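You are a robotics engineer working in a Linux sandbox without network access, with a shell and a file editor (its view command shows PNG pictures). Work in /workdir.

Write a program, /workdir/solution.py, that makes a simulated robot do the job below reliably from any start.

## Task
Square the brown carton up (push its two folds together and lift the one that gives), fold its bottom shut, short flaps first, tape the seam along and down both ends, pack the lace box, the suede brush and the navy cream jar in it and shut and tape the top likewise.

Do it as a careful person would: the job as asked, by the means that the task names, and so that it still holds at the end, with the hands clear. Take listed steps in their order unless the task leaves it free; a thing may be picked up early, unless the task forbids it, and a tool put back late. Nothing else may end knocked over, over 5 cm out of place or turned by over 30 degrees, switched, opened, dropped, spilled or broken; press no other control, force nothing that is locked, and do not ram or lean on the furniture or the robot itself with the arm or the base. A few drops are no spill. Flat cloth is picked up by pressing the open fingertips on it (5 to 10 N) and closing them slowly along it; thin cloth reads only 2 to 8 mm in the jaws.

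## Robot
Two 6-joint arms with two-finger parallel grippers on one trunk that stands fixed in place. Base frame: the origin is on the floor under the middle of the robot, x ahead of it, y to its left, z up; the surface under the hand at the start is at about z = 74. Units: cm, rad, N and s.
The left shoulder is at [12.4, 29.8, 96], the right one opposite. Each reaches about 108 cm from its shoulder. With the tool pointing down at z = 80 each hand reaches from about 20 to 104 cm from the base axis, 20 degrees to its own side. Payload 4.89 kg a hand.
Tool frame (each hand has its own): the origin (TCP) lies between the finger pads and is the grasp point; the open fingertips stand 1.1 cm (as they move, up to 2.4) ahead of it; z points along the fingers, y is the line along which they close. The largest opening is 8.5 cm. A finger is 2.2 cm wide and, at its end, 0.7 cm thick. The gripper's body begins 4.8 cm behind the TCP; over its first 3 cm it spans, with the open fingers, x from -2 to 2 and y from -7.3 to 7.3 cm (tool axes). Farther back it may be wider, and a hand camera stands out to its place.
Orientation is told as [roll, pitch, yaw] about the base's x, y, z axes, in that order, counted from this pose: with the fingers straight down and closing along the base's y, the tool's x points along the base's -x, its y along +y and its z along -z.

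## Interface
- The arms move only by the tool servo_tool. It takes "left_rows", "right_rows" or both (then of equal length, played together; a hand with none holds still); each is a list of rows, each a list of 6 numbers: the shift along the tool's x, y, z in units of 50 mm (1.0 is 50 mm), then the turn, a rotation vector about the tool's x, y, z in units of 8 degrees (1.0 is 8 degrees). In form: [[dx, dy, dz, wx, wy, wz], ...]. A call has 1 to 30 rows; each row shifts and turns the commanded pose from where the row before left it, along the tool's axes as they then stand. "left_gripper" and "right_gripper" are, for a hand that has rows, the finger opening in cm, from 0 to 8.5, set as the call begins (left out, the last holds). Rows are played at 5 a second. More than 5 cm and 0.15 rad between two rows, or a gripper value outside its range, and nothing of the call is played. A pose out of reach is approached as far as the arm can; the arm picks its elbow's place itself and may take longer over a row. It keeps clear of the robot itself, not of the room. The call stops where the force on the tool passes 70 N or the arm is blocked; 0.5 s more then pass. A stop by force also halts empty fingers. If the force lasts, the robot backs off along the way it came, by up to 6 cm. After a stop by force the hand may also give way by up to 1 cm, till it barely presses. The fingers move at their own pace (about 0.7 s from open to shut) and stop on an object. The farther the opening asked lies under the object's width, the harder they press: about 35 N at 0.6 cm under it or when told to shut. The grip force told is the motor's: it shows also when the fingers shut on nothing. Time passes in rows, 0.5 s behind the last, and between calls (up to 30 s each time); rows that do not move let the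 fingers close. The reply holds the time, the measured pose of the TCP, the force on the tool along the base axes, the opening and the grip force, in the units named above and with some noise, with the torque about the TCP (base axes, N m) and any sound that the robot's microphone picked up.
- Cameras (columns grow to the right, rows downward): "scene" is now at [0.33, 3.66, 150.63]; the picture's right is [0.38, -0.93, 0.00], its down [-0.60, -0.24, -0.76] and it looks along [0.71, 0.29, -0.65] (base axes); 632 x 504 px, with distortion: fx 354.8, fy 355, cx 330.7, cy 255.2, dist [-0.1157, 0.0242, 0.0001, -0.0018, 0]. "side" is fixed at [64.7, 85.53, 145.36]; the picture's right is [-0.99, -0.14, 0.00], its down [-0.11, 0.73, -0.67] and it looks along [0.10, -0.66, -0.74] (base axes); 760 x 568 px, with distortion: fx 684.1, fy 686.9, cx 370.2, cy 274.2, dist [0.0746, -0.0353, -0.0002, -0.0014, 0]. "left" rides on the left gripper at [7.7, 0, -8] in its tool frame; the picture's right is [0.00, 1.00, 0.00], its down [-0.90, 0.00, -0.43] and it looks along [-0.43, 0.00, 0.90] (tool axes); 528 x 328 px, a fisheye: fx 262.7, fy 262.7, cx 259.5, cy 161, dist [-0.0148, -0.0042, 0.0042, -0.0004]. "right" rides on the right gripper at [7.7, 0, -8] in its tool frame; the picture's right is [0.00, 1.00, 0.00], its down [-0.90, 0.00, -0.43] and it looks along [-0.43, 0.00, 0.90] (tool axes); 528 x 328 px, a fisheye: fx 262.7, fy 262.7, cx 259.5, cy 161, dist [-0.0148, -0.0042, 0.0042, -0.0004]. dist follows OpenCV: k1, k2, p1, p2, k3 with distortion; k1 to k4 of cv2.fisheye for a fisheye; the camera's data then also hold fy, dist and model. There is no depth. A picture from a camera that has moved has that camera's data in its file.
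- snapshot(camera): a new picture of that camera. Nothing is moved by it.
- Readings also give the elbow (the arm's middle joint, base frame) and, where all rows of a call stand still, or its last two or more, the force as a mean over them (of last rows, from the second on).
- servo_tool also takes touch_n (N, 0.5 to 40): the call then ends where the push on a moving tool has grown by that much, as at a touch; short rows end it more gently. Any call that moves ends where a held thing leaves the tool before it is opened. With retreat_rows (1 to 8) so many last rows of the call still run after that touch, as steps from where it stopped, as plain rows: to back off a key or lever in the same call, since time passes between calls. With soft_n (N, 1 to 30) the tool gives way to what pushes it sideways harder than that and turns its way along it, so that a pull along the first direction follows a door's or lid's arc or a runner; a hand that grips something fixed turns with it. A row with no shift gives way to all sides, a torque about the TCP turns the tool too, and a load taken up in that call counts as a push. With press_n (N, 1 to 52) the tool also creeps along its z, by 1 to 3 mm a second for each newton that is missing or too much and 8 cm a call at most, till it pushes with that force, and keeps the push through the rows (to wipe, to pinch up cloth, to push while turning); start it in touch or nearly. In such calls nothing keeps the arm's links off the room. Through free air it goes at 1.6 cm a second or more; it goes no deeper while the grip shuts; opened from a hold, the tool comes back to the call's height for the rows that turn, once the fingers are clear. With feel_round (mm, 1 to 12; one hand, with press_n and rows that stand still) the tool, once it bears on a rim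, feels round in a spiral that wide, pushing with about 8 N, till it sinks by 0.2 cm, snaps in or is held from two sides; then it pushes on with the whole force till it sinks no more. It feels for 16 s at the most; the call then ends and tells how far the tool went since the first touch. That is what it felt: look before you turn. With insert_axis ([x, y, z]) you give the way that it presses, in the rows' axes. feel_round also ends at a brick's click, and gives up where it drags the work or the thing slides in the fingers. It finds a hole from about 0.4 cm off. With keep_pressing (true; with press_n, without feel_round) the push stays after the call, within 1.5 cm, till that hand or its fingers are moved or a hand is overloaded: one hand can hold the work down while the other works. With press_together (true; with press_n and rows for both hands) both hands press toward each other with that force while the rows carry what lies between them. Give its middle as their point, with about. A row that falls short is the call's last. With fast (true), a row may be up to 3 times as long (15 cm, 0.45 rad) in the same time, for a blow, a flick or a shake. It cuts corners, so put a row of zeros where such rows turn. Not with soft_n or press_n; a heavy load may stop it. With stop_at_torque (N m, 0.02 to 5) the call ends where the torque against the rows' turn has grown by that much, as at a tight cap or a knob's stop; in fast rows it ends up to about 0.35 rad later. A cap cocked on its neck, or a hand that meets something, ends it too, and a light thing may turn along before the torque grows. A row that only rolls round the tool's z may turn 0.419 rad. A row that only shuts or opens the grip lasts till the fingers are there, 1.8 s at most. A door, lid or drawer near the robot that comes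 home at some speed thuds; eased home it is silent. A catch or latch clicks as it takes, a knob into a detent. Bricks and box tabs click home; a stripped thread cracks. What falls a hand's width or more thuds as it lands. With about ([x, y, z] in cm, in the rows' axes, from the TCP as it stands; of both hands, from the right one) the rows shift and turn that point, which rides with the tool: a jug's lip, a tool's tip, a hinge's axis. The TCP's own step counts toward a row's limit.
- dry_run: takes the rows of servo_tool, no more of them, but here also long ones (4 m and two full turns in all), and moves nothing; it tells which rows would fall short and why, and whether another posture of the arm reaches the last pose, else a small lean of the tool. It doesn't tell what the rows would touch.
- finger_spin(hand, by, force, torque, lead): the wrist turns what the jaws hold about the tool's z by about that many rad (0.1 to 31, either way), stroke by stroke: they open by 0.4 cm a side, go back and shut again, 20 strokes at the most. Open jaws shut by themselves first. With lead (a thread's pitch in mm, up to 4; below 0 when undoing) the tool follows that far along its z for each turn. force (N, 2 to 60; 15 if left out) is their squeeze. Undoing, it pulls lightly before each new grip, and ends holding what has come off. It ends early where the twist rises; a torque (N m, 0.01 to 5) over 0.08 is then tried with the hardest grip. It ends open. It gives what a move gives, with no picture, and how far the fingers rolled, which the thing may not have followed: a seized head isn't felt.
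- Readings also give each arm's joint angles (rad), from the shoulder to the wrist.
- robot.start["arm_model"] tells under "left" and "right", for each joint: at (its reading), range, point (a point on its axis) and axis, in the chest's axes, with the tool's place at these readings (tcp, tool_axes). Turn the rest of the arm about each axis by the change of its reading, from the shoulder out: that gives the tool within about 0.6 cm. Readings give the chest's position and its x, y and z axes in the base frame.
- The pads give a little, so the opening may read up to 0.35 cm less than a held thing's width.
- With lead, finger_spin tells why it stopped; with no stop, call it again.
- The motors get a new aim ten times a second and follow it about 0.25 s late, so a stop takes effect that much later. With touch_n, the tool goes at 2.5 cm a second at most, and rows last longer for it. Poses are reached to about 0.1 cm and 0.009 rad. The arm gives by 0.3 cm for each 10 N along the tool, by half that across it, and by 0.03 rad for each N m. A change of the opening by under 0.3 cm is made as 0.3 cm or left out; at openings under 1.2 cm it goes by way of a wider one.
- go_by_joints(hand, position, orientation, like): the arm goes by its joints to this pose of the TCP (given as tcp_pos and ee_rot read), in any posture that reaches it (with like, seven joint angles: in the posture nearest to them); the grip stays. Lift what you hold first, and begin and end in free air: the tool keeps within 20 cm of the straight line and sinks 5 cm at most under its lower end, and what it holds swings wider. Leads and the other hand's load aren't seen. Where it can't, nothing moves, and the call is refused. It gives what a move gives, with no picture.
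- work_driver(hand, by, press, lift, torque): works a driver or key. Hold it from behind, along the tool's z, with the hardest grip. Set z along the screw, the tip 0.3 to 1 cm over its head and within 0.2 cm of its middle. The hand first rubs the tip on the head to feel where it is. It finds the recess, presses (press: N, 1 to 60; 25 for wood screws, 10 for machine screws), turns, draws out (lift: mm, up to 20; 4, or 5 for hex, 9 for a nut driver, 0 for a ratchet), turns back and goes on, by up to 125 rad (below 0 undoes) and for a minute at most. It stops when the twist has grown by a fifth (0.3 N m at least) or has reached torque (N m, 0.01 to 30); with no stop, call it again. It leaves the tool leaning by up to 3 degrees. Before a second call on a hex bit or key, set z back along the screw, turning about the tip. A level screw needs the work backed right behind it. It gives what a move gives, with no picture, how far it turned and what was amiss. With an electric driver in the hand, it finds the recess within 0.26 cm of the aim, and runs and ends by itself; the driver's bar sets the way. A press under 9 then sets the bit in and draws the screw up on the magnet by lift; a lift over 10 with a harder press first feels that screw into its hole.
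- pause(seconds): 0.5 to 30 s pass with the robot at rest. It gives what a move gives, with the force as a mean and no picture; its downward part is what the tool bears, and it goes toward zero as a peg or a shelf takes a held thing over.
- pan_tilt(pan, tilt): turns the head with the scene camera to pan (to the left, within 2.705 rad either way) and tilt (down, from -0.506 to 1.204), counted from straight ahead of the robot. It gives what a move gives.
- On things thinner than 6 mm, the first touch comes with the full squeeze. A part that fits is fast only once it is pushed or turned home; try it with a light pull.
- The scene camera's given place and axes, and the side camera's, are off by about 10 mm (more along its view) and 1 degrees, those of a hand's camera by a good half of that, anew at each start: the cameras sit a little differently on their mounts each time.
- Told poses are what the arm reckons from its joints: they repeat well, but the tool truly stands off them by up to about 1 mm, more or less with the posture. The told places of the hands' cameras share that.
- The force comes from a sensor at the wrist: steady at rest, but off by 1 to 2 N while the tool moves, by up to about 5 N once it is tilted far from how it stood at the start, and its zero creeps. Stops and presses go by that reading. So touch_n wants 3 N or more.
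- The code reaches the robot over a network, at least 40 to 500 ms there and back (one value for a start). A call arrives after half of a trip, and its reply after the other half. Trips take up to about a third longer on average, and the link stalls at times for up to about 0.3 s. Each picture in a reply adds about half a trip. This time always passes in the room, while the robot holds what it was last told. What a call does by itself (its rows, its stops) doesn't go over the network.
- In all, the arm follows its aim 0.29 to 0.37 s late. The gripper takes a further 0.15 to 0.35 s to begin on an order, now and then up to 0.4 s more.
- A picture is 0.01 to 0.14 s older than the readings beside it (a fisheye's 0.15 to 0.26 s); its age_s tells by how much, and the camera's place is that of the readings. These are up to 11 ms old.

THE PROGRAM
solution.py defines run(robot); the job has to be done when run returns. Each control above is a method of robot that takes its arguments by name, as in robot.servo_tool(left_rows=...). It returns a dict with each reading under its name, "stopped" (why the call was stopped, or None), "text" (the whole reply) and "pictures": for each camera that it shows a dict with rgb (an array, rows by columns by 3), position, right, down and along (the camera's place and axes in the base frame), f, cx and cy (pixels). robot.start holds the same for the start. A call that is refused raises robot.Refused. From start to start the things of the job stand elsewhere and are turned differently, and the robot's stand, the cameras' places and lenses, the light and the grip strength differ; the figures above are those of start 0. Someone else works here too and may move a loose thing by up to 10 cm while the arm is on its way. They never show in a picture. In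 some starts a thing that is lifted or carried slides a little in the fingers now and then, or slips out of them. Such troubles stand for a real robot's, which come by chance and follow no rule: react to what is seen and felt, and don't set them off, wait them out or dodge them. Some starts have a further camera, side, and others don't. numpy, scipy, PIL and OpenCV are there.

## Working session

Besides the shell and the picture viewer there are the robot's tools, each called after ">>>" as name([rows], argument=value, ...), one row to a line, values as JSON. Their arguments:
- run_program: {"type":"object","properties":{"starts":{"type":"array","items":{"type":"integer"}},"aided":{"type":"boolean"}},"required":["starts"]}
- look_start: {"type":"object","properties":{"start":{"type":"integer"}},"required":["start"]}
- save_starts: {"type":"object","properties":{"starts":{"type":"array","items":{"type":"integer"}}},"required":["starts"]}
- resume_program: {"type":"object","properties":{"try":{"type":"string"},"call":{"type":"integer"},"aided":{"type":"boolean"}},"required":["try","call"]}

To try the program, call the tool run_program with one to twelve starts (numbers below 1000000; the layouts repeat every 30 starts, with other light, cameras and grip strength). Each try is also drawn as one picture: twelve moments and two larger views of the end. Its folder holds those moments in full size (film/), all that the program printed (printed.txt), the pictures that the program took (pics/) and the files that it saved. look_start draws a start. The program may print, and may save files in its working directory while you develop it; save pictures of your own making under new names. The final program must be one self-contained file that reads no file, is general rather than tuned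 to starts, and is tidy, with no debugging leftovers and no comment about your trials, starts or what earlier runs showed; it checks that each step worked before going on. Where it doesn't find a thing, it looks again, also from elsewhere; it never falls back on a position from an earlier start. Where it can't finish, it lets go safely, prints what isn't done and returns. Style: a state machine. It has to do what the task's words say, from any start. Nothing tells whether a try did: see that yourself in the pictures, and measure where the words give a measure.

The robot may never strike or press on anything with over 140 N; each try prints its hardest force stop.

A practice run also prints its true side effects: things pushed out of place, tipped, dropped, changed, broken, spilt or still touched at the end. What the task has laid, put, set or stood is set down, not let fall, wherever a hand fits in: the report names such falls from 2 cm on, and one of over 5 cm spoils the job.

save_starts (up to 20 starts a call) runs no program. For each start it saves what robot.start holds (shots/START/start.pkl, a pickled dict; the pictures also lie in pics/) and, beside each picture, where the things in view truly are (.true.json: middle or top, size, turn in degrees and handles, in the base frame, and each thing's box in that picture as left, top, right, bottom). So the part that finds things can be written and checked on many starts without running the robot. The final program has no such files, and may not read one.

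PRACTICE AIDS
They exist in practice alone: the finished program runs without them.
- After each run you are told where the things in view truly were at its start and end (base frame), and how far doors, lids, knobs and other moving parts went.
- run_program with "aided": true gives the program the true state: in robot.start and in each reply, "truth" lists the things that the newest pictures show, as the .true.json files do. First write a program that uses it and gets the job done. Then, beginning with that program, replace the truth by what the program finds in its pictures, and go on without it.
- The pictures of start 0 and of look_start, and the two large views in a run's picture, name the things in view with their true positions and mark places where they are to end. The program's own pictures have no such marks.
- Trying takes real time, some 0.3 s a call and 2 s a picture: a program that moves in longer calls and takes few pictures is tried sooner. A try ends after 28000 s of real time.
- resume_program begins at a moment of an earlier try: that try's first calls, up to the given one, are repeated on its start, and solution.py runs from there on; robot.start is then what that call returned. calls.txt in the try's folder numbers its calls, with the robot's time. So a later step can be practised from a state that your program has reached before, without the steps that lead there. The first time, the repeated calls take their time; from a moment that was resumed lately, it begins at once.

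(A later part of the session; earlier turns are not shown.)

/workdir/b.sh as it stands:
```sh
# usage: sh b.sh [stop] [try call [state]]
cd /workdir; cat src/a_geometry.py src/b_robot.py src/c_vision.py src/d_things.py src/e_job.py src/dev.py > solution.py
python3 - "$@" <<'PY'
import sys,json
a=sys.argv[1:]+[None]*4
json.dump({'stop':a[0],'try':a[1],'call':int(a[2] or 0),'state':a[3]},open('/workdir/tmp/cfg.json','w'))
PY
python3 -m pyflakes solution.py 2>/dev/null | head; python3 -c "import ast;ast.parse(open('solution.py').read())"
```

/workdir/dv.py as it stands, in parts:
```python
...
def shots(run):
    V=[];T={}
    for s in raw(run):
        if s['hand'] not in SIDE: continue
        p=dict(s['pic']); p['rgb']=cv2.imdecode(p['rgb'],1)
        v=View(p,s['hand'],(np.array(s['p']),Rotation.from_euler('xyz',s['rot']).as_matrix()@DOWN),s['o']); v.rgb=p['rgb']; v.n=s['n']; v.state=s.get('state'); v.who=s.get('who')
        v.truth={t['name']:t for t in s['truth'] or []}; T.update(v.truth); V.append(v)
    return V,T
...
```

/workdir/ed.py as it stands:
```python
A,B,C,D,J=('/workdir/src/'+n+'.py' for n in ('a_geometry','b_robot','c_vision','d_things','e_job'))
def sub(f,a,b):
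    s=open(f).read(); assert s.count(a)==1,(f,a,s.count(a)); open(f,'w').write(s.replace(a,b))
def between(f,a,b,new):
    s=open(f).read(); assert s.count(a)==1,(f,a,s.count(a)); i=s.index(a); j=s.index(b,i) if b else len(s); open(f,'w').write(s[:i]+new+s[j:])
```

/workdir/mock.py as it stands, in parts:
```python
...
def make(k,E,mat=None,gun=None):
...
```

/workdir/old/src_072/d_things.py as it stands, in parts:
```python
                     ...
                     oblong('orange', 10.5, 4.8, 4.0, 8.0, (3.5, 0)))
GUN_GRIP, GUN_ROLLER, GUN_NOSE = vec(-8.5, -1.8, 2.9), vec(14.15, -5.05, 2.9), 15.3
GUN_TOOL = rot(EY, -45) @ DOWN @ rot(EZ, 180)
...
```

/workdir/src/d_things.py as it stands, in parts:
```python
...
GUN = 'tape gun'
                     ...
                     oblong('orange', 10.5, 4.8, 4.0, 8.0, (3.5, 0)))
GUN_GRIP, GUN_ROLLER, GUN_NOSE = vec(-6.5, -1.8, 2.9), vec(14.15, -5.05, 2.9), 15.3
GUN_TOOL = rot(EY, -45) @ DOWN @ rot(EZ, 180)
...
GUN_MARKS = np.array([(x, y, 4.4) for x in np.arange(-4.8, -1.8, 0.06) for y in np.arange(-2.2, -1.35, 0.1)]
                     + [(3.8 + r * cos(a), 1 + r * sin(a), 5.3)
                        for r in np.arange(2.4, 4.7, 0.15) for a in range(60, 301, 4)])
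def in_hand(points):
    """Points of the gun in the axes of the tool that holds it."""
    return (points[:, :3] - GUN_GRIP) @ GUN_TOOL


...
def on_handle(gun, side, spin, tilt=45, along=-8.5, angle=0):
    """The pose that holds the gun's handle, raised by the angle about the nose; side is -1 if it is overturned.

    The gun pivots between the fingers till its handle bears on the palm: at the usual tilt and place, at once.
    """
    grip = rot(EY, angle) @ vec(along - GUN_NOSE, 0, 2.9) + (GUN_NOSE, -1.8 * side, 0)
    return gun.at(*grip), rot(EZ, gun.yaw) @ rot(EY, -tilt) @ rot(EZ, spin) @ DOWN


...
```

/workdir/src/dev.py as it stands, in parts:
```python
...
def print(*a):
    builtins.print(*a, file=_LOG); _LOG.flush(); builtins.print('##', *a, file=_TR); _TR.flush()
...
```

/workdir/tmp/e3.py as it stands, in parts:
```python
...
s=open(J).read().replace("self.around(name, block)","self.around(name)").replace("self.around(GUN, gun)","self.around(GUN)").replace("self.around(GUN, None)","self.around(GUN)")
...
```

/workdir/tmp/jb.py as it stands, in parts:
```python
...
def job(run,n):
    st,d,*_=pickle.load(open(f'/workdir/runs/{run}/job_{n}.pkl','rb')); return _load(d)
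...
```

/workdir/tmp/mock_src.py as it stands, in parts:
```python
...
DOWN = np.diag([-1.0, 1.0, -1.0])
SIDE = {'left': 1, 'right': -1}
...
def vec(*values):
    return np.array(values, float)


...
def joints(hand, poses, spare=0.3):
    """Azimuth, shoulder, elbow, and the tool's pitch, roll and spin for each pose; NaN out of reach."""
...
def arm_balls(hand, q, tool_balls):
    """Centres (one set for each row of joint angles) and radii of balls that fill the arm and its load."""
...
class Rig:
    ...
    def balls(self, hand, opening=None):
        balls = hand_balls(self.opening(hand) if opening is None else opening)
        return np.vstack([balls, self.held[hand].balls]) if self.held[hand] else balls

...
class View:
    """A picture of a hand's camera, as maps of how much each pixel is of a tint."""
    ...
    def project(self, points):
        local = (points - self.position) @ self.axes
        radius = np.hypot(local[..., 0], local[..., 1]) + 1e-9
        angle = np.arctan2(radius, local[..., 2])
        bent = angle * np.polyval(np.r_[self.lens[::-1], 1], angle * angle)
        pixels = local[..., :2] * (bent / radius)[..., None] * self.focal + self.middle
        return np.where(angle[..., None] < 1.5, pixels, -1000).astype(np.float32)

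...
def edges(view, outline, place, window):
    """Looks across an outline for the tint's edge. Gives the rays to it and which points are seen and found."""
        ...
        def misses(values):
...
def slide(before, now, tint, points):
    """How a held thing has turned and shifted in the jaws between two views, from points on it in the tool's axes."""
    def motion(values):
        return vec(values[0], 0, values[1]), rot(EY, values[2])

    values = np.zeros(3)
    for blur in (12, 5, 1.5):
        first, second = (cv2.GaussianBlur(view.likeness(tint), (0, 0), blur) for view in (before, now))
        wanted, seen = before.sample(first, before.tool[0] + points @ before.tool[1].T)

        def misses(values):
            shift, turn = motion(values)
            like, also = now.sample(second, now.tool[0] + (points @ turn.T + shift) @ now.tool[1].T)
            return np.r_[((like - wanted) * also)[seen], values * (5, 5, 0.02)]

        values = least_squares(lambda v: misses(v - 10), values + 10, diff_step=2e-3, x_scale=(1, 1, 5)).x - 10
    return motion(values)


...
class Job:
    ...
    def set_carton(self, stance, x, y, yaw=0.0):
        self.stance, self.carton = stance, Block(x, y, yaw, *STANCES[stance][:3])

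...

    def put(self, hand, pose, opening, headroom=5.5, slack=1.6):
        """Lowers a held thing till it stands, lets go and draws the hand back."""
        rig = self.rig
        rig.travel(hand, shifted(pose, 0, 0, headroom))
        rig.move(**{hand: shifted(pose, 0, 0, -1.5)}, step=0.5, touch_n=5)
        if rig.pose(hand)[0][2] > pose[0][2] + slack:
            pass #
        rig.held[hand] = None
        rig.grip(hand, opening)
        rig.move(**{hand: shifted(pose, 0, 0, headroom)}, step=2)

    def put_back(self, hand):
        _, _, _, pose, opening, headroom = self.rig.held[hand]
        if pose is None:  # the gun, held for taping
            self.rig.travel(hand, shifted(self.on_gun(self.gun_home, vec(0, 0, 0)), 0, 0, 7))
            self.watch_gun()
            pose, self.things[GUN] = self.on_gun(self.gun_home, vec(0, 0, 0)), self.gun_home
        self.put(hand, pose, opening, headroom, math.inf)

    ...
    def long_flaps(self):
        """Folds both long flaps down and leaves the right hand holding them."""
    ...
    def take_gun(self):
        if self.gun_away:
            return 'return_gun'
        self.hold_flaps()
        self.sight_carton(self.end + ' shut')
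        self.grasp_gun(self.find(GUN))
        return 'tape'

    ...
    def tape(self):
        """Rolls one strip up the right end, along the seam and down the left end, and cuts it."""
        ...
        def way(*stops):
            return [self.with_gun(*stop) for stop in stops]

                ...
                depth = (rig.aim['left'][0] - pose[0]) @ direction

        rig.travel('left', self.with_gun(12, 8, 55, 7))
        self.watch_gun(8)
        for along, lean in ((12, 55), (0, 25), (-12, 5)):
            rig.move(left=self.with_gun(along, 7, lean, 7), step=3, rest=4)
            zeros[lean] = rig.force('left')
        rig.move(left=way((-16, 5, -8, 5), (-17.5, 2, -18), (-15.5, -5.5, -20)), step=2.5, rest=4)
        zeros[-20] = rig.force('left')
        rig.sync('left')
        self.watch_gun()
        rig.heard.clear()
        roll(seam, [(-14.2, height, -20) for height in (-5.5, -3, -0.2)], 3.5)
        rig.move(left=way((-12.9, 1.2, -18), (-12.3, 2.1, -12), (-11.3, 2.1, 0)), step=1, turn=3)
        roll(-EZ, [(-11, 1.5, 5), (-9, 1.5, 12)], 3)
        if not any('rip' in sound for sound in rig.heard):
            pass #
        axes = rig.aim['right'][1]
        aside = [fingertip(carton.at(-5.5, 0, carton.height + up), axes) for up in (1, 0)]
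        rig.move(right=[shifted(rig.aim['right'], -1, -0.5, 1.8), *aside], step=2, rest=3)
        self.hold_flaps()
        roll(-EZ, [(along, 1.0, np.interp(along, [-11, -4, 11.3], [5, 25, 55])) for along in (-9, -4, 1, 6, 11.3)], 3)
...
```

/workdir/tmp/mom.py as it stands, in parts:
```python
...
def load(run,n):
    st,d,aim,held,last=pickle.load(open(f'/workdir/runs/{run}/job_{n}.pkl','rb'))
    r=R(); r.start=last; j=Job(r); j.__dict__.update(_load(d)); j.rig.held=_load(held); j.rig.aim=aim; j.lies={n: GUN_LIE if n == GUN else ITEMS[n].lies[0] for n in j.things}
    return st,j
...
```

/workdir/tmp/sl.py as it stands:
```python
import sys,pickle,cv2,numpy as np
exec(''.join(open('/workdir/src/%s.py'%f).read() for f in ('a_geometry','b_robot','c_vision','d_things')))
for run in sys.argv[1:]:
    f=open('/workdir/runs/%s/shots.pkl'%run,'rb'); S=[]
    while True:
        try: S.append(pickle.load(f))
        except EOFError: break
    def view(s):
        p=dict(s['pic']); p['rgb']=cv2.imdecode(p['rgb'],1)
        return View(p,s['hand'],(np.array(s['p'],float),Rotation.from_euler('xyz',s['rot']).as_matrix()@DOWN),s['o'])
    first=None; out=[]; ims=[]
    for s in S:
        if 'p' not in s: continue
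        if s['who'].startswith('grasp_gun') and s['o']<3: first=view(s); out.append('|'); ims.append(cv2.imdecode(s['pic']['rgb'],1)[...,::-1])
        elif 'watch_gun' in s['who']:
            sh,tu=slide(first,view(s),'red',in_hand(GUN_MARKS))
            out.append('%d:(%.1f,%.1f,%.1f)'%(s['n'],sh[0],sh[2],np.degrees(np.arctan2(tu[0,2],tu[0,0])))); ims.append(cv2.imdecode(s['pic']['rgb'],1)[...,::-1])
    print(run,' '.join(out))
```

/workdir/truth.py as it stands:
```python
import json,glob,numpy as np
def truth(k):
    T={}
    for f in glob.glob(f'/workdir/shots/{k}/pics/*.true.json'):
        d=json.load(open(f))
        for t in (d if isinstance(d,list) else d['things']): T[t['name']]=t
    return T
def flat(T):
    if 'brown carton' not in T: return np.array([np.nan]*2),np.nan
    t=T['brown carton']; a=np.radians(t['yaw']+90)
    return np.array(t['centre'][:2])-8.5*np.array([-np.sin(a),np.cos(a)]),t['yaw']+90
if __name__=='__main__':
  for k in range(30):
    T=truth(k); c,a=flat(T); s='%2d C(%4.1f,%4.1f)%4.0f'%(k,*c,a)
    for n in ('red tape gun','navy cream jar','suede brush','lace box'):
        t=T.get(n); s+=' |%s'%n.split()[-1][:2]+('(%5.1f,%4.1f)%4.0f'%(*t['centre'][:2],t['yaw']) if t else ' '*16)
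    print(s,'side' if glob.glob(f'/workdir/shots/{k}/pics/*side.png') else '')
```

```bash
cd /workdir && sed -n '1557p;1567p;1572p' tmp/mock_src.py; cat src/a_geometry.py | sed -n 60,167p
```

```text
                rig.move(left=shifted(pose, *(depth * direction)), step=1.2, turn=3, rest=3)
        rig.move(left=way((-16, 5, -8, 5), (-17.5, 2, -18), (-15.5, -5.5, -20)), step=2.5, rest=4)
        roll(seam, [(-14.2, height, -20) for height in (-5.5, -3, -0.2)], 3.5)


def backed(pose, distance):
    return pose[0] - distance * pose[1][:, 2], pose[1]


class Block(namedtuple('Block', 'x y yaw length width height')):
    """A cuboid that stands on the table; its length lies along x at yaw 0."""

    def at(self, x=0.0, y=0.0, z=0.0):
        """The point at x, y in the block's own axes, z above the table."""
        return vec(self.x, self.y, TABLE) + rot(EZ, self.yaw) @ vec(x, y, z)

    def distance(self, points):
        local = (points - self.at(z=self.height / 2)) @ rot(EZ, self.yaw)
        out = np.abs(local) - vec(self.length, self.width, self.height) / 2
        return np.linalg.norm(np.maximum(out, 0), axis=-1) + np.minimum(out.max(-1), 0)

    def corners(self):
        return np.array([self.at(a * self.length / 2, b * self.width / 2)[:2]
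                         for a, b in ((1, 1), (-1, 1), (-1, -1), (1, -1))])

    def gap(self, other):
        """How far two footprints are apart at least; below 0 where they overlap."""
        axes = np.hstack([rot(EZ, block.yaw)[:2, :2] for block in (self, other)])
        a, b = self.corners() @ axes, other.corners() @ axes
        return np.maximum(a.min(0) - b.max(0), b.min(0) - a.max(0)).max()


def region(x0, x1, y0, y1, height=1.0):
    return Block((x0 + x1) / 2, (y0 + y1) / 2, 0.0, x1 - x0, y1 - y0, height)


TABLETOP = region(0, 200, -90, 90, 0)


# ---------------------------------------------------------------- arms

SHOULDER = vec(6.0, 42.0, 96.0)
UPPER_ARM, FOREARM, WRIST_OFFSET, WRIST, TOOL = 42.5, 39.2, 13.4, 10.0, 24.2


def ahead(opening):
    """How far the fingertips stand ahead of the TCP."""
    return float(np.interp(opening, [0, 3, 6, 8.5], [2.4, 2.35, 1.9, 1.1]))


def joints(hand, poses, spare=0.3):
    """Azimuth, shoulder, elbow, and the tool's pitch, roll and spin for each pose; NaN out of reach."""
    side = SIDE[hand]
    axes = np.array([pose[1] for pose in poses])
    wrist = np.array([pose[0] for pose in poses]) - TOOL * axes[:, :, 2] - SHOULDER * (1, side, 1)
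    radius = np.maximum(np.hypot(wrist[:, 0], wrist[:, 1]), WRIST_OFFSET)
    azimuth = np.arctan2(wrist[:, 1], wrist[:, 0]) + side * np.arcsin(WRIST_OFFSET / radius)
    m = Rotation.from_rotvec(-azimuth[:, None] * EZ).as_matrix() @ axes @ DOWN
    pitch, spin = np.arctan2(m[:, 0, 2], m[:, 2, 2]), np.arctan2(m[:, 1, 0], m[:, 1, 1])
    roll = -np.arcsin(np.clip(m[:, 1, 2], -1, 1))
    out = np.sqrt(radius ** 2 - WRIST_OFFSET ** 2) - WRIST * np.cos(pitch)
    up = wrist[:, 2] + WRIST * np.sin(pitch)
    span = np.hypot(out, up)
    elbow = np.arccos(np.clip((span ** 2 - UPPER_ARM ** 2 - FOREARM ** 2) / (2 * UPPER_ARM * FOREARM), -1, 1))
    shoulder = np.arctan2(out, up) - np.arctan2(FOREARM * np.sin(elbow), UPPER_ARM + FOREARM * np.cos(elbow))
    q = np.column_stack([azimuth, shoulder, elbow, pitch, roll, spin])
    if spare is not None:
        q[(span > UPPER_ARM + FOREARM - spare) | (elbow > 2.7) | (shoulder + elbow - pitch > 4.7)
          | (np.abs(roll) > 1.37) | (np.abs(spin) > 3.02)] = np.nan
    return q


def reachable(hand, poses, spare=0.3):
    return not np.isnan(joints(hand, poses, spare)).any()


def links(hand, q):
    """For rows of joint angles: the TCP, the tool's axes and a chain of points along the arm."""
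    side = SIDE[hand]
    out = np.column_stack([np.cos(q[:, 0]), np.sin(q[:, 0]), np.zeros(len(q))])
    inward = -side * np.cross(EZ, out)

    def along(angle):
        return np.sin(angle)[:, None] * out + np.cos(angle)[:, None] * EZ

    elbow = SHOULDER * (1, side, 1) + UPPER_ARM * along(q[:, 1])
    first = elbow + FOREARM * along(q[:, 1] + q[:, 2])
    second = first + WRIST_OFFSET * inward
    third = second + WRIST * along(q[:, 3] + math.pi / 2)
    axes = (Rotation.from_rotvec(q[:, :1] * EZ) * Rotation.from_euler('YXZ', q[:, 3:])).as_matrix() @ DOWN
    chain = np.stack([elbow + WRIST_OFFSET * inward, elbow, first, second, third], axis=1)
    return third + TOOL * axes[:, :, 2], axes, chain


def hand_balls(opening):
    """Balls (x, y, z, radius in the tool's axes) that fill the hand."""
    tip, pad, knuckle = ahead(opening), opening / 2, 4.8 + opening / 8.5
    finger = [(x, pad + 0.35, tip - back, 0.45) for x in (-0.7, 0.7) for back in (0.4, 1.8, 3.2)]
    finger += [(0, pad + 1.3, tip - 4.9, 1.3), (0, knuckle, -5.8, 1.5), (0, knuckle, -7.8, 1.5), (0, 2, -7, 2)]
    body = [(0, 0, -back, 3.9) for back in (11, 14, 18, 22, 26)]
    body += [(8.1, 0, -9.6, 1.9), (5, 0, -12, 1.2), (-4.0, 0, -9.7, 1.7), (-4.0, 0, -11.2, 1.7)]
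    return np.array(finger + [(x, -y, z, r) for x, y, z, r in finger] + body)


def arm_balls(hand, q, tool_balls):
    """Centres (one set for each row of joint angles) and radii of balls that fill the arm and its load."""
    tcp, axes, chain = links(hand, q)
    steps = vec(0, 0.5, 1, 1.2, 1.4, 1.6, 1.8, 2, 2.5, 3, 3.5, 4)
    weights = np.maximum(1 - np.abs(steps[:, None] - np.arange(5)), 0)
    tool = tcp[:, None] + tool_balls[:, :3] @ axes.transpose(0, 2, 1)
    return np.concatenate([tool, weights @ chain], axis=1), np.r_[tool_balls[:, 3], np.where(steps < 1.1, 7.0, 4.8)]
```

```bash
cd /workdir && cat > tmp/ma.py <<'EOF'
import sys
sys.argv=['mock.py']
src=open('/workdir/mock.py').read().split("if __name__")[0]
exec(src)
ES=pickle.load(open('/workdir/tmp/edges.pkl','rb'))
for gx in (-8.5,-7.5,-7,-6.5):
  GUN_GRIP[0]=gx
  for k,yaw in ((0,0),(0,6),(0,-6),(7,0),(7,6),(7,-6)):
    E,mat=ES[k]; m,job=make(k,E,mat)
    job.things={GUN:job.things[GUN]}
    job.end='top'; job.set_carton('top half shut',*job.station,yaw)
    best=[9,None]
    orig=m.servo_tool
    def st(**kw):
        r=orig(**kw); s=m
        B={h:arm_balls(h,joints(h,[s.p[h]],None),s.job.rig.balls(h,s.o[h])) for h in SIDE}
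        d=(np.linalg.norm(B['left'][0][0][:,None]-B['right'][0][0],axis=-1)-B['left'][1][:,None]-B['right'][1])
        if d.min()<best[0]:
            i,j=np.unravel_index(d.argmin(),d.shape); best[:]=d.min(),(i-len(B['left'][1]),B['left'][1][i],j-len(B['right'][1]),B['right'][1][j],B['left'][0][0][i],B['right'][0][0][j])
        return r
    job.long_flaps(); job.take_gun(); m.servo_tool=st; job.tape()
    print(gx,k,yaw,round(best[0],1),best[1],[ (a[0],v) for a,v in m.warn.items() if 'tape' in a[2] and a[0]!='arms'])
EOF
PYTHONPATH=. python3 tmp/ma.py
```

```text
Traceback (most recent call last):
  File "/workdir/tmp/ma.py", line 4, in <module>
    exec(src)
    ~~~~^^^^^
  File "<string>", line 9, in <module>
  File "/workdir/tmp/mock_src.py", line 11, in <module>
    import cv2
ModuleNotFoundError: No module named 'cv2'
```

```bash
cd /workdir && PYTHONPATH=$PYTHONPATH:. python3 tmp/ma.py
```

```text
-8.5 0 0 1.3 (np.int64(-3), np.float64(4.8), np.int64(-8), np.float64(4.8), array([ 45.1,   3.9, 109.4]), array([ 42.2,  -2.1, 100.8])) []
-8.5 0 6 1.4 (np.int64(-20), np.float64(2.8), np.int64(-34), np.float64(1.5), array([70.2, 22.5, 86.4]), array([66.4, 26. , 88.9])) []
-8.5 0 -6 1.3 (np.int64(-3), np.float64(4.8), np.int64(-8), np.float64(4.8), array([ 42.1,   5.7, 109. ]), array([ 41.7,  -0.7, 100.1])) []
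-8.5 7 0 1.4 (np.int64(-20), np.float64(2.8), np.int64(-34), np.float64(1.5), array([79.2, 12.9, 86.4]), array([75.8, 16.8, 88.9])) []
-8.5 7 6 1.4 (np.int64(-20), np.float64(2.8), np.int64(-34), np.float64(1.5), array([80.2, 13. , 86.4]), array([76.4, 16.5, 88.9])) []
-8.5 7 -6 0.8 (np.int64(-3), np.float64(4.8), np.int64(-8), np.float64(4.8), array([ 52.2,  -3.5, 109.2]), array([ 47.7,  -8.1, 100.9])) []
-7.5 0 0 0.7 (np.int64(-3), np.float64(4.8), np.int64(-8), np.float64(4.8), array([ 45.1,   4.2, 108.4]), array([ 42.2,  -2.1, 100.8])) []
-7.5 0 6 1.4 (np.int64(-20), np.float64(2.8), np.int64(-34), np.float64(1.5), array([70.2, 22.5, 86.4]), array([66.4, 26. , 88.9])) []
-7.5 0 -6 0.8 (np.int64(-3), np.float64(4.8), np.int64(-8), np.float64(4.8), array([ 42.2,   6. , 108. ]), array([ 41.7,  -0.7, 100.1])) []
-7.5 7 0 1.4 (np.int64(-20), np.float64(2.8), np.int64(-34), np.float64(1.5), array([79.2, 12.9, 86.4]), array([75.8, 16.8, 88.9])) []
-7.5 7 6 1.4 (np.int64(-20), np.float64(2.8), np.int64(-34), np.float64(1.5), array([80.2, 13. , 86.4]), array([76.4, 16.5, 88.9])) []
-7.5 7 -6 0.3 (np.int64(-3), np.float64(4.8), np.int64(-8), np.float64(4.8), array([ 52.2,  -3.2, 108.2]), array([ 47.7,  -8.1, 100.9])) []
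-7 0 0 0.4 (np.int64(-3), np.float64(4.8), np.int64(-8), np.float64(4.8), array([ 45.1,   4.3, 108. ]), array([ 42.2,  -2.1, 100.8])) []
-7 0 6 1.4 (np.int64(-3), np.float64(4.8), np.int64(-8), np.float64(4.8), array([ 48.2,   2.8, 108.5]), array([ 42.7,  -3.5, 101.4])) []
-7 0 -6 0.5 (np.int64(-3), np.float64(4.8), np.int64(-8), np.float64(4.8), array([ 42.2,   6.1, 107.6]), array([ 41.7,  -0.7, 100.1])) []
-7 7 0 1.2 (np.int64(-3), np.float64(4.8), np.int64(-8), np.float64(4.8), array([ 55.2,  -4.9, 108.2]), array([ 48.1,  -9.6, 101.5])) []
-7 7 6 1.4 (np.int64(-20), np.float64(2.8), np.int64(-34), np.float64(1.5), array([80.2, 13. , 86.4]), array([76.4, 16.5, 88.9])) []
-7 7 -6 0.0 (np.int64(-3), np.float64(4.8), np.int64(-8), np.float64(4.8), array([ 52.3,  -3.1, 107.7]), array([ 47.7,  -8.1, 100.9])) []
-6.5 0 0 0.2 (np.int64(-3), np.float64(4.8), np.int64(-8), np.float64(4.8), array([ 45.1,   4.5, 107.5]), array([ 42.2,  -2.1, 100.8])) []
-6.5 0 6 1.1 (np.int64(-3), np.float64(4.8), np.int64(-8), np.float64(4.8), array([ 48.2,   3. , 108. ]), array([ 42.7,  -3.5, 101.4])) []
-6.5 0 -6 0.2 (np.int64(-28), np.float64(1.9), np.int64(-6), np.float64(4.8), array([54.2,  8.8, 98.4]), array([50.7,  9.7, 92.5])) []
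-6.5 7 0 1.0 (np.int64(-3), np.float64(4.8), np.int64(-8), np.float64(4.8), array([ 55.2,  -4.7, 107.7]), array([ 48.1,  -9.6, 101.5])) []
-6.5 7 6 1.4 (np.int64(-20), np.float64(2.8), np.int64(-34), np.float64(1.5), array([80.2, 13. , 86.4]), array([76.4, 16.5, 88.9])) []
-6.5 7 -6 -0.2 (np.int64(-3), np.float64(4.8), np.int64(-8), np.float64(4.8), array([ 52.3,  -2.9, 107.3]), array([ 47.7,  -8.1, 100.9])) []
```

```bash
cd /workdir && cat > tmp/e143.py <<'EOF'
from ed import *
sub(J, "way((-16, 5, -8, 5), (-17.5, 2, -18), (-15.5, -5.5, -20))", "way((-16, 5, -8, 5), (-17.5, 2, -16), (-15.5, -5.5, -18))")
sub(J, "zeros[-20] =", "zeros[-18] =")
sub(J, "[(-14.2, height, -20) for height", "[(-14.2, height, -18) for height")
sub(J, "way((-12.9, 1.2, -18), (-12.3, 2.1, -12),", "way((-12.9, 1.2, -16), (-12.3, 2.1, -11),")
sub(J, "headroom=5.5, slack=1.6)", "headroom=5.5, slack=2.2)")
EOF
PYTHONPATH=. python3 tmp/e143.py; sed -i 's/for gx in (-8.5,-7.5,-7,-6.5)/for gx in (-7,-6.5)/' tmp/ma.py; PYTHONPATH=$PYTHONPATH:. python3 tmp/ma.py; sed -i 's/vec(-6.5, -1.8, 2.9)/vec(-8.5, -1.8, 2.9)/' src/d_things.py; python3 tmp/sl.py 076_start157 076_start14; sed -i 's/GUN_NOSE = vec(-8.5, -1.8, 2.9)/GUN_NOSE = vec(-6.5, -1.8, 2.9)/' src/d_things.py; grep -n "GUN_NOSE =" src/d_things.py
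```

```text
-7 0 0 1.4 (np.int64(-20), np.float64(2.8), np.int64(-34), np.float64(1.5), array([69.2, 22.5, 86.4]), array([65.8, 26.4, 88.9])) []
-7 0 6 1.4 (np.int64(-20), np.float64(2.8), np.int64(-34), np.float64(1.5), array([70.2, 22.5, 86.4]), array([66.4, 26. , 88.9])) []
-7 0 -6 0.9 (np.int64(-28), np.float64(1.9), np.int64(-6), np.float64(4.8), array([54.2,  9.3, 99.2]), array([50.7,  9.7, 92.5])) []
-7 7 0 1.4 (np.int64(-20), np.float64(2.8), np.int64(-34), np.float64(1.5), array([79.2, 12.9, 86.4]), array([75.8, 16.8, 88.9])) []
-7 7 6 1.4 (np.int64(-20), np.float64(2.8), np.int64(-34), np.float64(1.5), array([80.2, 13. , 86.4]), array([76.4, 16.5, 88.9])) []
-7 7 -6 1.0 (np.int64(-3), np.float64(4.8), np.int64(-8), np.float64(4.8), array([ 52.4,  -2. , 108.2]), array([ 47.7,  -8.1, 100.9])) []
-6.5 0 0 1.2 (np.int64(-3), np.float64(4.8), np.int64(-8), np.float64(4.8), array([ 45.1,   5.5, 107.9]), array([ 42.2,  -2.1, 100.8])) []
-6.5 0 6 1.4 (np.int64(-20), np.float64(2.8), np.int64(-34), np.float64(1.5), array([70.2, 22.5, 86.4]), array([66.4, 26. , 88.9])) []
-6.5 0 -6 0.5 (np.int64(-28), np.float64(1.9), np.int64(-6), np.float64(4.8), array([54.2,  9.4, 98.7]), array([50.7,  9.7, 92.5])) []
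-6.5 7 0 1.4 (np.int64(-20), np.float64(2.8), np.int64(-34), np.float64(1.5), array([79.2, 12.9, 86.4]), array([75.8, 16.8, 88.9])) []
-6.5 7 6 1.4 (np.int64(-20), np.float64(2.8), np.int64(-34), np.float64(1.5), array([80.2, 13. , 86.4]), array([76.4, 16.5, 88.9])) []
-6.5 7 -6 0.7 (np.int64(-3), np.float64(4.8), np.int64(-8), np.float64(4.8), array([ 52.4,  -1.9, 107.7]), array([ 47.7,  -8.1, 100.9])) []
076_start157 | 175:(-0.7,-0.3,-18.6) 178:(-0.9,-0.4,-19.5) | 201:(-0.7,-0.2,-20.6) 204:(0.4,-0.4,60.7) | 256:(-0.7,-0.2,-19.6) 259:(-0.8,-0.3,-20.5) | 282:(-0.5,-0.1,-13.4) 285:(-0.6,-0.2,-14.3) | 308:(-0.8,-0.3,-22.6) 311:(-1.0,-0.4,-24.5) | 334:(-0.8,-0.2,-21.4) 337:(-0.9,-0.4,-22.7) | 359:(-0.4,-0.1,-12.0) 362:(-0.6,-0.2,-13.2) | 384:(-0.6,-0.2,-19.4) 387:(-0.8,-0.4,-19.9) | 409:(0.0,-0.0,-0.1)
076_start14 | 122:(-0.2,-0.0,-7.0) 127:(-0.1,0.0,-6.4) 164:(-0.2,0.0,-4.7)
75:GUN_GRIP, GUN_ROLLER, GUN_NOSE = vec(-6.5, -1.8, 2.9), vec(14.15, -5.05, 2.9), 15.3
```

```bash
cd /workdir && sed -i 's/for gx in (-7,-6.5)/for gx in (-6.5,)/' tmp/ma.py; for s in -3 -8 -12; do echo SL $s; SL=$s PYTHONPATH=$PYTHONPATH:. python3 tmp/ma.py | sed 's/np.int64//g; s/np.float64//g; s/array//g'; done
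cat > tmp/sl2.py <<'EOF'
import sys,pickle,cv2,numpy as np
exec(''.join(open('/workdir/src/%s.py'%f).read() for f in ('a_geometry','b_robot','c_vision','d_things')))
GUN_GRIP[0]=float(sys.argv[1])
for run in sys.argv[2:]:
    f=open('/workdir/runs/%s/shots.pkl'%run,'rb'); S=[]
    while True:
        try: S.append(pickle.load(f))
        except EOFError: break
    def view(s):
        p=dict(s['pic']); p['rgb']=cv2.imdecode(p['rgb'],1)
        return View(p,s['hand'],(np.array(s['p'],float),Rotation.from_euler('xyz',s['rot']).as_matrix()@DOWN),s['o'])
    first=None; out=[]; ims=[]; k=-1
    for s in S:
        if 'p' not in s: continue
        if s['who'].startswith('grasp_gun') and s['o']<3:
            first=view(s); out.append('|'); k+=1
            if run.startswith('077'): GUN_GRIP[0]=(-8.5,-8.5,-7.5,-6.5)[k%4]
            if k in (0,3): 
                im=cv2.imdecode(s['pic']['rgb'],1)[...,::-1].copy()
                for p in first.project(first.tool[0]+in_hand(GUN_MARKS)@first.tool[1].T)[::7]: cv2.circle(im,(int(p[0]),int(p[1])),0,(0,255,0),-1)
                im[first.seen==0]//=2
                ims.append(im)
        elif 'watch_gun' in s['who']:
            sh,tu=slide(first,view(s),'red',in_hand(GUN_MARKS))
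            out.append('%d:(%.1f,%.1f,%.1f)'%(s['n'],sh[0],sh[2],np.degrees(np.arctan2(tu[0,2],tu[0,0]))))
    print(run,' '.join(out))
    cv2.imwrite('/workdir/tmp/o.png',np.hstack(ims))
EOF
python3 tmp/sl2.py -8.5 077_start157
```

```text
SL -3
-6.5 0 0 1.4 ((-20), (2.8), (-34), (1.5), ([69.2, 22.5, 86.4]), ([65.8, 26.4, 88.9])) []
-6.5 0 6 1.4 ((-20), (2.8), (-34), (1.5), ([70.2, 22.5, 86.4]), ([66.4, 26. , 88.9])) []
-6.5 0 -6 1.1 ((-28), (1.9), (-6), (4.8), ([54.3,  9.2, 99.4]), ([50.7,  9.7, 92.5])) []
-6.5 7 0 1.4 ((-20), (2.8), (-34), (1.5), ([79.2, 12.9, 86.4]), ([75.8, 16.8, 88.9])) []
-6.5 7 6 1.4 ((-20), (2.8), (-34), (1.5), ([80.2, 13. , 86.4]), ([76.4, 16.5, 88.9])) []
-6.5 7 -6 1.4 ((-20), (2.8), (-34), (1.5), ([78.2, 13. , 86.4]), ([75.2, 17.2, 88.9])) []
SL -8
-6.5 0 0 1.4 ((-20), (2.8), (-34), (1.5), ([69.2, 22.5, 86.4]), ([65.8, 26.4, 88.9])) []
-6.5 0 6 1.4 ((-20), (2.8), (-34), (1.5), ([70.2, 22.5, 86.4]), ([66.4, 26. , 88.9])) []
-6.5 0 -6 1.4 ((-20), (2.8), (-34), (1.5), ([68.2, 22.5, 86.4]), ([65.2, 26.8, 88.9])) []
-6.5 7 0 1.4 ((-20), (2.8), (-34), (1.5), ([79.2, 12.9, 86.4]), ([75.8, 16.8, 88.9])) []
-6.5 7 6 1.4 ((-20), (2.8), (-34), (1.5), ([80.2, 13. , 86.4]), ([76.4, 16.5, 88.9])) []
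-6.5 7 -6 1.4 ((-20), (2.8), (-34), (1.5), ([78.2, 13. , 86.4]), ([75.2, 17.2, 88.9])) []
SL -12
077_start157 | 173:(-0.3,-0.1,-8.7) 175:(-0.7,-0.2,-19.0) 177:(-0.6,-0.2,-20.1) 180:(-1.0,-0.4,-26.5) | 194:(0.0,0.0,-0.1) 196:(0.0,0.0,-0.1) 199:(0.1,0.1,-0.3) 203:(-0.0,0.0,0.1) | 217:(-0.1,-0.0,-0.2) 219:(-0.0,-0.0,-0.5) 222:(-0.1,0.0,-3.0) 225:(-0.2,-0.1,-5.4) | 239:(0.0,-0.0,-0.2) 241:(-0.0,0.0,-0.6) 244:(-0.0,0.1,-2.5) 247:(-0.1,0.1,-3.2) | 261:(-0.4,-0.2,-5.6) 263:(-0.7,-0.2,-15.3) 266:(-0.6,-0.2,-16.3) 269:(-0.7,-0.2,-16.7) | 283:(-0.0,-0.0,-0.5) 285:(-0.1,-0.1,-2.1) 289:(-0.1,-0.0,-3.8) 293:(-0.2,-0.1,-3.8) | 307:(-0.1,-0.0,-1.6) 309:(-0.1,-0.0,-2.1) 312:(-0.1,0.0,-4.1) 315:(-0.4,-0.1,-8.9) | 329:(-0.0,-0.0,-0.2) 331:(-0.0,-0.0,-0.5) 334:(0.1,0.0,-0.8) 337:(-0.1,-0.0,-1.5) | 351:(-0.4,-0.2,-9.3) 353:(-0.7,-0.2,-15.0) 356:(-0.6,-0.2,-16.0) 359:(-0.7,-0.3,-16.8) | 373:(-0.5,-0.2,-10.6) 375:(-0.7,-0.2,-17.2) 379:(-0.6,-0.2,-18.0) 383:(-0.8,-0.3,-18.8) | 397:(-0.1,-0.0,-1.9) 399:(-0.1,-0.1,-2.2) 402:(-0.1,0.0,-4.3) 405:(-0.5,-0.1,-8.8) | 419:(-0.0,-0.0,0.0) 421:(-0.1,-0.0,-0.5) 424:(0.0,0.1,-0.8) 427:(-0.1,-0.0,-1.3)Traceback (most recent call last):
  File "/workdir/tmp/ma.py", line 21, in <module>
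    job.long_flaps(); job.take_gun(); m.servo_tool=st; job.tape()
                                                       ~~~~~~~~^^
  File "/workdir/tmp/mock_src.py", line 1563, in tape
    self.watch_gun(8)
    ~~~~~~~~~~~~~~^^^
  File "/workdir/tmp/mock_src.py", line 1520, in watch_gun
    raise Trouble('the tape gun has turned in the fingers')
Trouble: the tape gun has turned in the fingers
```

View /workdir/tmp/o.png

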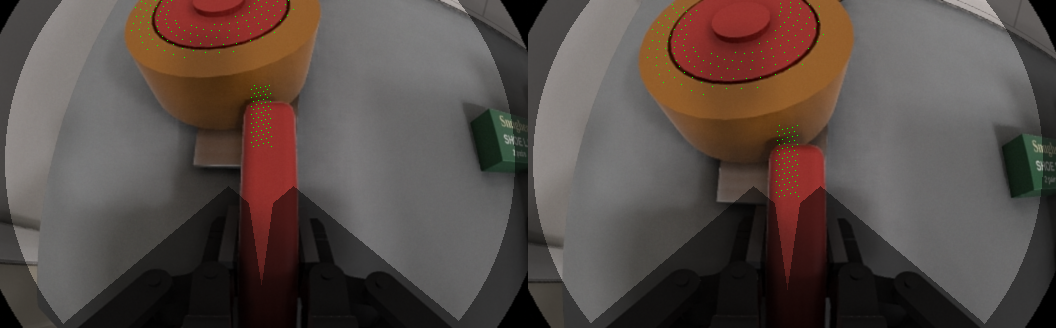

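```bash
cd /workdir && cat > tmp/e144.py <<'EOF'
from ed import *
sub(C, """    values = np.zeros(3)
    for blur in (12, 5, 1.5):""", """    guesses = [vec(0, 0, turn) for turn in range(-36, 7, 6)]
    for blur in (12, 5, 1.5):""")
sub(C, """        values = least_squares(lambda v: misses(v - 10), values + 10, diff_step=2e-3, x_scale=(1, 1, 5)).x - 10
    return motion(values)""", """        guess = min(guesses, key=lambda values: np.sum(misses(values) ** 2))
        guesses = [least_squares(lambda v: misses(v - 10), guess + 10, diff_step=2e-3, x_scale=(1, 1, 5)).x - 10]
    return motion(guesses[0])""")
sub(D, '''    """The pose that holds the gun's handle, raised by the angle about the nose; side is -1 if it is overturned.

    The gun pivots between the fingers till its handle bears on the palm: at the usual tilt and place, at once.
    """''', '''    """The pose that holds the gun's handle, raised by the angle about the nose; side is -1 if it is overturned."""''')
EOF
PYTHONPATH=. python3 tmp/e144.py; python3 tmp/sl2.py -8.5 076_start157 076_start14 076_start187 077_start157 066_start180 066_start184; grep -n "on_handle" src/*.py
```

```text
076_start157 | 175:(-0.7,-0.3,-18.6) 178:(-0.9,-0.4,-19.5) | 201:(-0.7,-0.2,-20.6) 204:(-1.2,-0.6,-29.5) | 256:(-0.7,-0.2,-19.6) 259:(-0.8,-0.3,-20.5) | 282:(-0.5,-0.1,-13.4) 285:(-0.6,-0.2,-14.3) | 308:(-0.8,-0.3,-22.6) 311:(-1.0,-0.4,-24.5) | 334:(-0.8,-0.2,-21.4) 337:(-0.9,-0.4,-22.7) | 359:(-0.4,-0.1,-12.0) 362:(-0.6,-0.2,-13.2) | 384:(-0.6,-0.2,-19.4) 387:(-0.8,-0.4,-19.9) | 409:(0.0,-0.0,-0.1)
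076_start14 | 122:(-0.2,-0.0,-7.0) 127:(-0.1,0.0,-6.4) 164:(-0.2,0.0,-4.7)
076_start187 | 193:(0.1,-0.0,-1.4) 198:(0.0,-0.0,-1.0) 236:(0.0,0.1,-0.9)
077_start157 | 173:(-0.3,-0.1,-8.7) 175:(-0.7,-0.2,-19.0) 177:(-0.6,-0.2,-20.1) 180:(-1.0,-0.4,-26.5) | 194:(0.0,0.0,-0.1) 196:(0.0,0.0,-0.1) 199:(0.1,0.1,-0.3) 203:(-0.0,0.0,0.1) | 217:(-0.1,-0.0,-0.2) 219:(-0.0,-0.0,-0.5) 222:(-0.1,0.0,-3.0) 225:(-0.2,-0.1,-5.4) | 239:(0.0,-0.0,-0.2) 241:(-0.0,0.0,-0.6) 244:(-0.0,0.1,-2.5) 247:(-0.1,0.1,-3.2) | 261:(-0.4,-0.2,-5.6) 263:(-0.7,-0.2,-15.3) 266:(-0.6,-0.2,-16.3) 269:(-0.7,-0.2,-16.7) | 283:(-0.0,-0.0,-0.5) 285:(-0.1,-0.1,-2.1) 289:(-0.1,-0.0,-3.8) 293:(-0.2,-0.1,-3.8) | 307:(-0.1,-0.0,-1.6) 309:(-0.1,-0.0,-2.1) 312:(-0.1,0.0,-4.1) 315:(-0.4,-0.1,-8.9) | 329:(-0.0,-0.0,-0.2) 331:(-0.0,-0.0,-0.5) 334:(0.1,0.0,-0.8) 337:(-0.1,-0.0,-1.5) | 351:(-0.4,-0.2,-9.3) 353:(-0.7,-0.2,-15.0) 356:(-0.6,-0.2,-16.0) 359:(-0.7,-0.3,-16.8) | 373:(-0.5,-0.2,-10.6) 375:(-0.7,-0.2,-17.2) 379:(-0.6,-0.2,-18.0) 383:(-0.8,-0.3,-18.8) | 397:(-0.1,-0.0,-1.9) 399:(-0.1,-0.1,-2.2) 402:(-0.1,0.0,-4.3) 405:(-0.5,-0.1,-8.8) | 419:(-0.0,-0.0,0.0) 421:(-0.1,-0.0,-0.5) 424:(0.0,0.1,-0.8) 427:(-0.1,-0.0,-1.3)
066_start180 | 136:(0.0,-0.1,1.3) 141:(-0.0,-0.1,2.6) 184:(0.1,0.1,0.7) | 308:(0.1,-0.0,0.4) 313:(-0.0,-0.0,1.2) 351:(0.1,0.1,-0.1)
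066_start184 | 116:(0.0,-0.0,0.3) 121:(-0.0,-0.1,0.5) 157:(0.0,0.0,0.3) | 285:(-0.2,0.0,-18.2) 288:(-0.2,0.1,-19.1) | 311:(0.0,-0.0,0.3) 316:(-0.0,-0.1,0.8)
src/d_things.py:167:def on_handle(gun, side, spin, tilt=45, along=-8.5, angle=0):
src/d_things.py:175:    return backed(on_handle(gun, side, spin, tilt, -11.5, angle), 1.6)
src/e_job.py:839:                way = [on_handle(step, side, spin, tilt) for step in trail[:count]]
src/e_job.py:848:        return self.clear_way('left', [shifted(on_handle(gun, side, spin), 0, 0, up) for up in (0, 5, 10)])
src/e_job.py:855:                self.take_handle('left', on_handle(gun, side, spin))
src/e_job.py:857:                self.put('left', on_handle(home, side, spin), 5, 10, math.inf)
```

```bash
cd /workdir && cat > tmp/mb.py <<'EOF'
import sys
sys.argv=['mock.py']
exec(open('/workdir/mock.py').read().split("if __name__")[0])
ES=pickle.load(open('/workdir/tmp/edges.pkl','rb'))
for k in range(30):
  out=[]
  for end in ('bottom','top'):
    E,mat=ES[k]; m,job=make(k,E,mat)
    job.things={GUN:job.things[GUN]}
    job.end=end; job.set_carton(end+' half shut',*job.station,0)
    try:
        job.long_flaps(); job.take_gun(); job.tape(); job.put_back('left')
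    except Trouble as e: out.append(str(e))
    out+=[(a[0],a[1],a[2].split('>')[0],v) for a,v in m.warn.items() if 'long_flaps' not in a[2]]
  print(k,E,out)
EOF
PYTHONPATH=$PYTHONPATH:. timeout 500 python3 tmp/mb.py; sh b.sh none
```

```text
0 58.7 []
1 63.7 []
2 63.7 []
3 63.7 []
4 63.7 []
5 63.7 []
6 58.7 [('arms', 'top', 'tape:1565', 0.4), ('arms', 'top', 'tape:1570', 0.8)]
7 68.7 []
8 63.7 []
9 68.7 []
10 63.7 []
11 58.7 []
12 63.7 []
13 58.7 []
14 58.7 []
15 58.7 [('arms', 'top', 'tape:1565', 0.4), ('arms', 'top', 'tape:1570', 0.8)]
16 63.7 []
17 58.7 []
18 63.7 []
19 63.7 []
20 63.7 []
21 58.7 []
22 63.7 []
23 58.7 []
24 58.7 [('arms', 'top', 'tape:1565', 0.4), ('arms', 'top', 'tape:1570', 0.8)]
25 63.7 []
26 58.7 [('arms', 'top', 'tape:1565', 0.4), ('arms', 'top', 'tape:1570', 0.8)]
27 63.7 []
28 58.7 [('arms', 'top', 'tape:1565', 0.4), ('arms', 'top', 'tape:1570', 0.8)]
29 63.7 []
```

```bash
cd /workdir && mkdir -p tmp/oldm && sed "s#/workdir/src/#/workdir/old/src_072/#; s#tmp/mock_src.py#tmp/mock_src_old.py#g" mock.py > tmp/oldm/mock.py && sed "s#/workdir/mock.py#/workdir/tmp/oldm/mock.py#; s/for k in range(30)/for k in (6,0)/" tmp/mb.py > tmp/mb_old.py && PYTHONPATH=$PYTHONPATH:. python3 tmp/mb_old.py; sed -i 's/for k,yaw in .*/for k,yaw in ((6,0),(6,3),(6,-3)):/' tmp/ma.py;  PYTHONPATH=$PYTHONPATH:. python3 tmp/ma.py | sed 's/np.int64//g; s/np.float64//g; s/array//g'
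```

```text
6 58.7 [('arms', 'top', 'tape:1567', 0.4), ('arms', 'top', 'tape:1572', 0.7)]
0 58.7 []
-6.5 6 0 0.4 ((-3), (4.8), (-8), (4.8), ([ 45.2,   3.8, 108. ]), ([ 42.2,  -3.5, 101.8])) []
-6.5 6 3 0.7 ((-3), (4.8), (-8), (4.8), ([ 46.6,   3. , 108.3]), ([ 42.4,  -4.2, 102.1])) []
-6.5 6 -3 0.3 ((-3), (4.8), (-8), (4.8), ([ 43.7,   4.6, 107.8]), ([ 41.9,  -2.8, 101.5])) []
```

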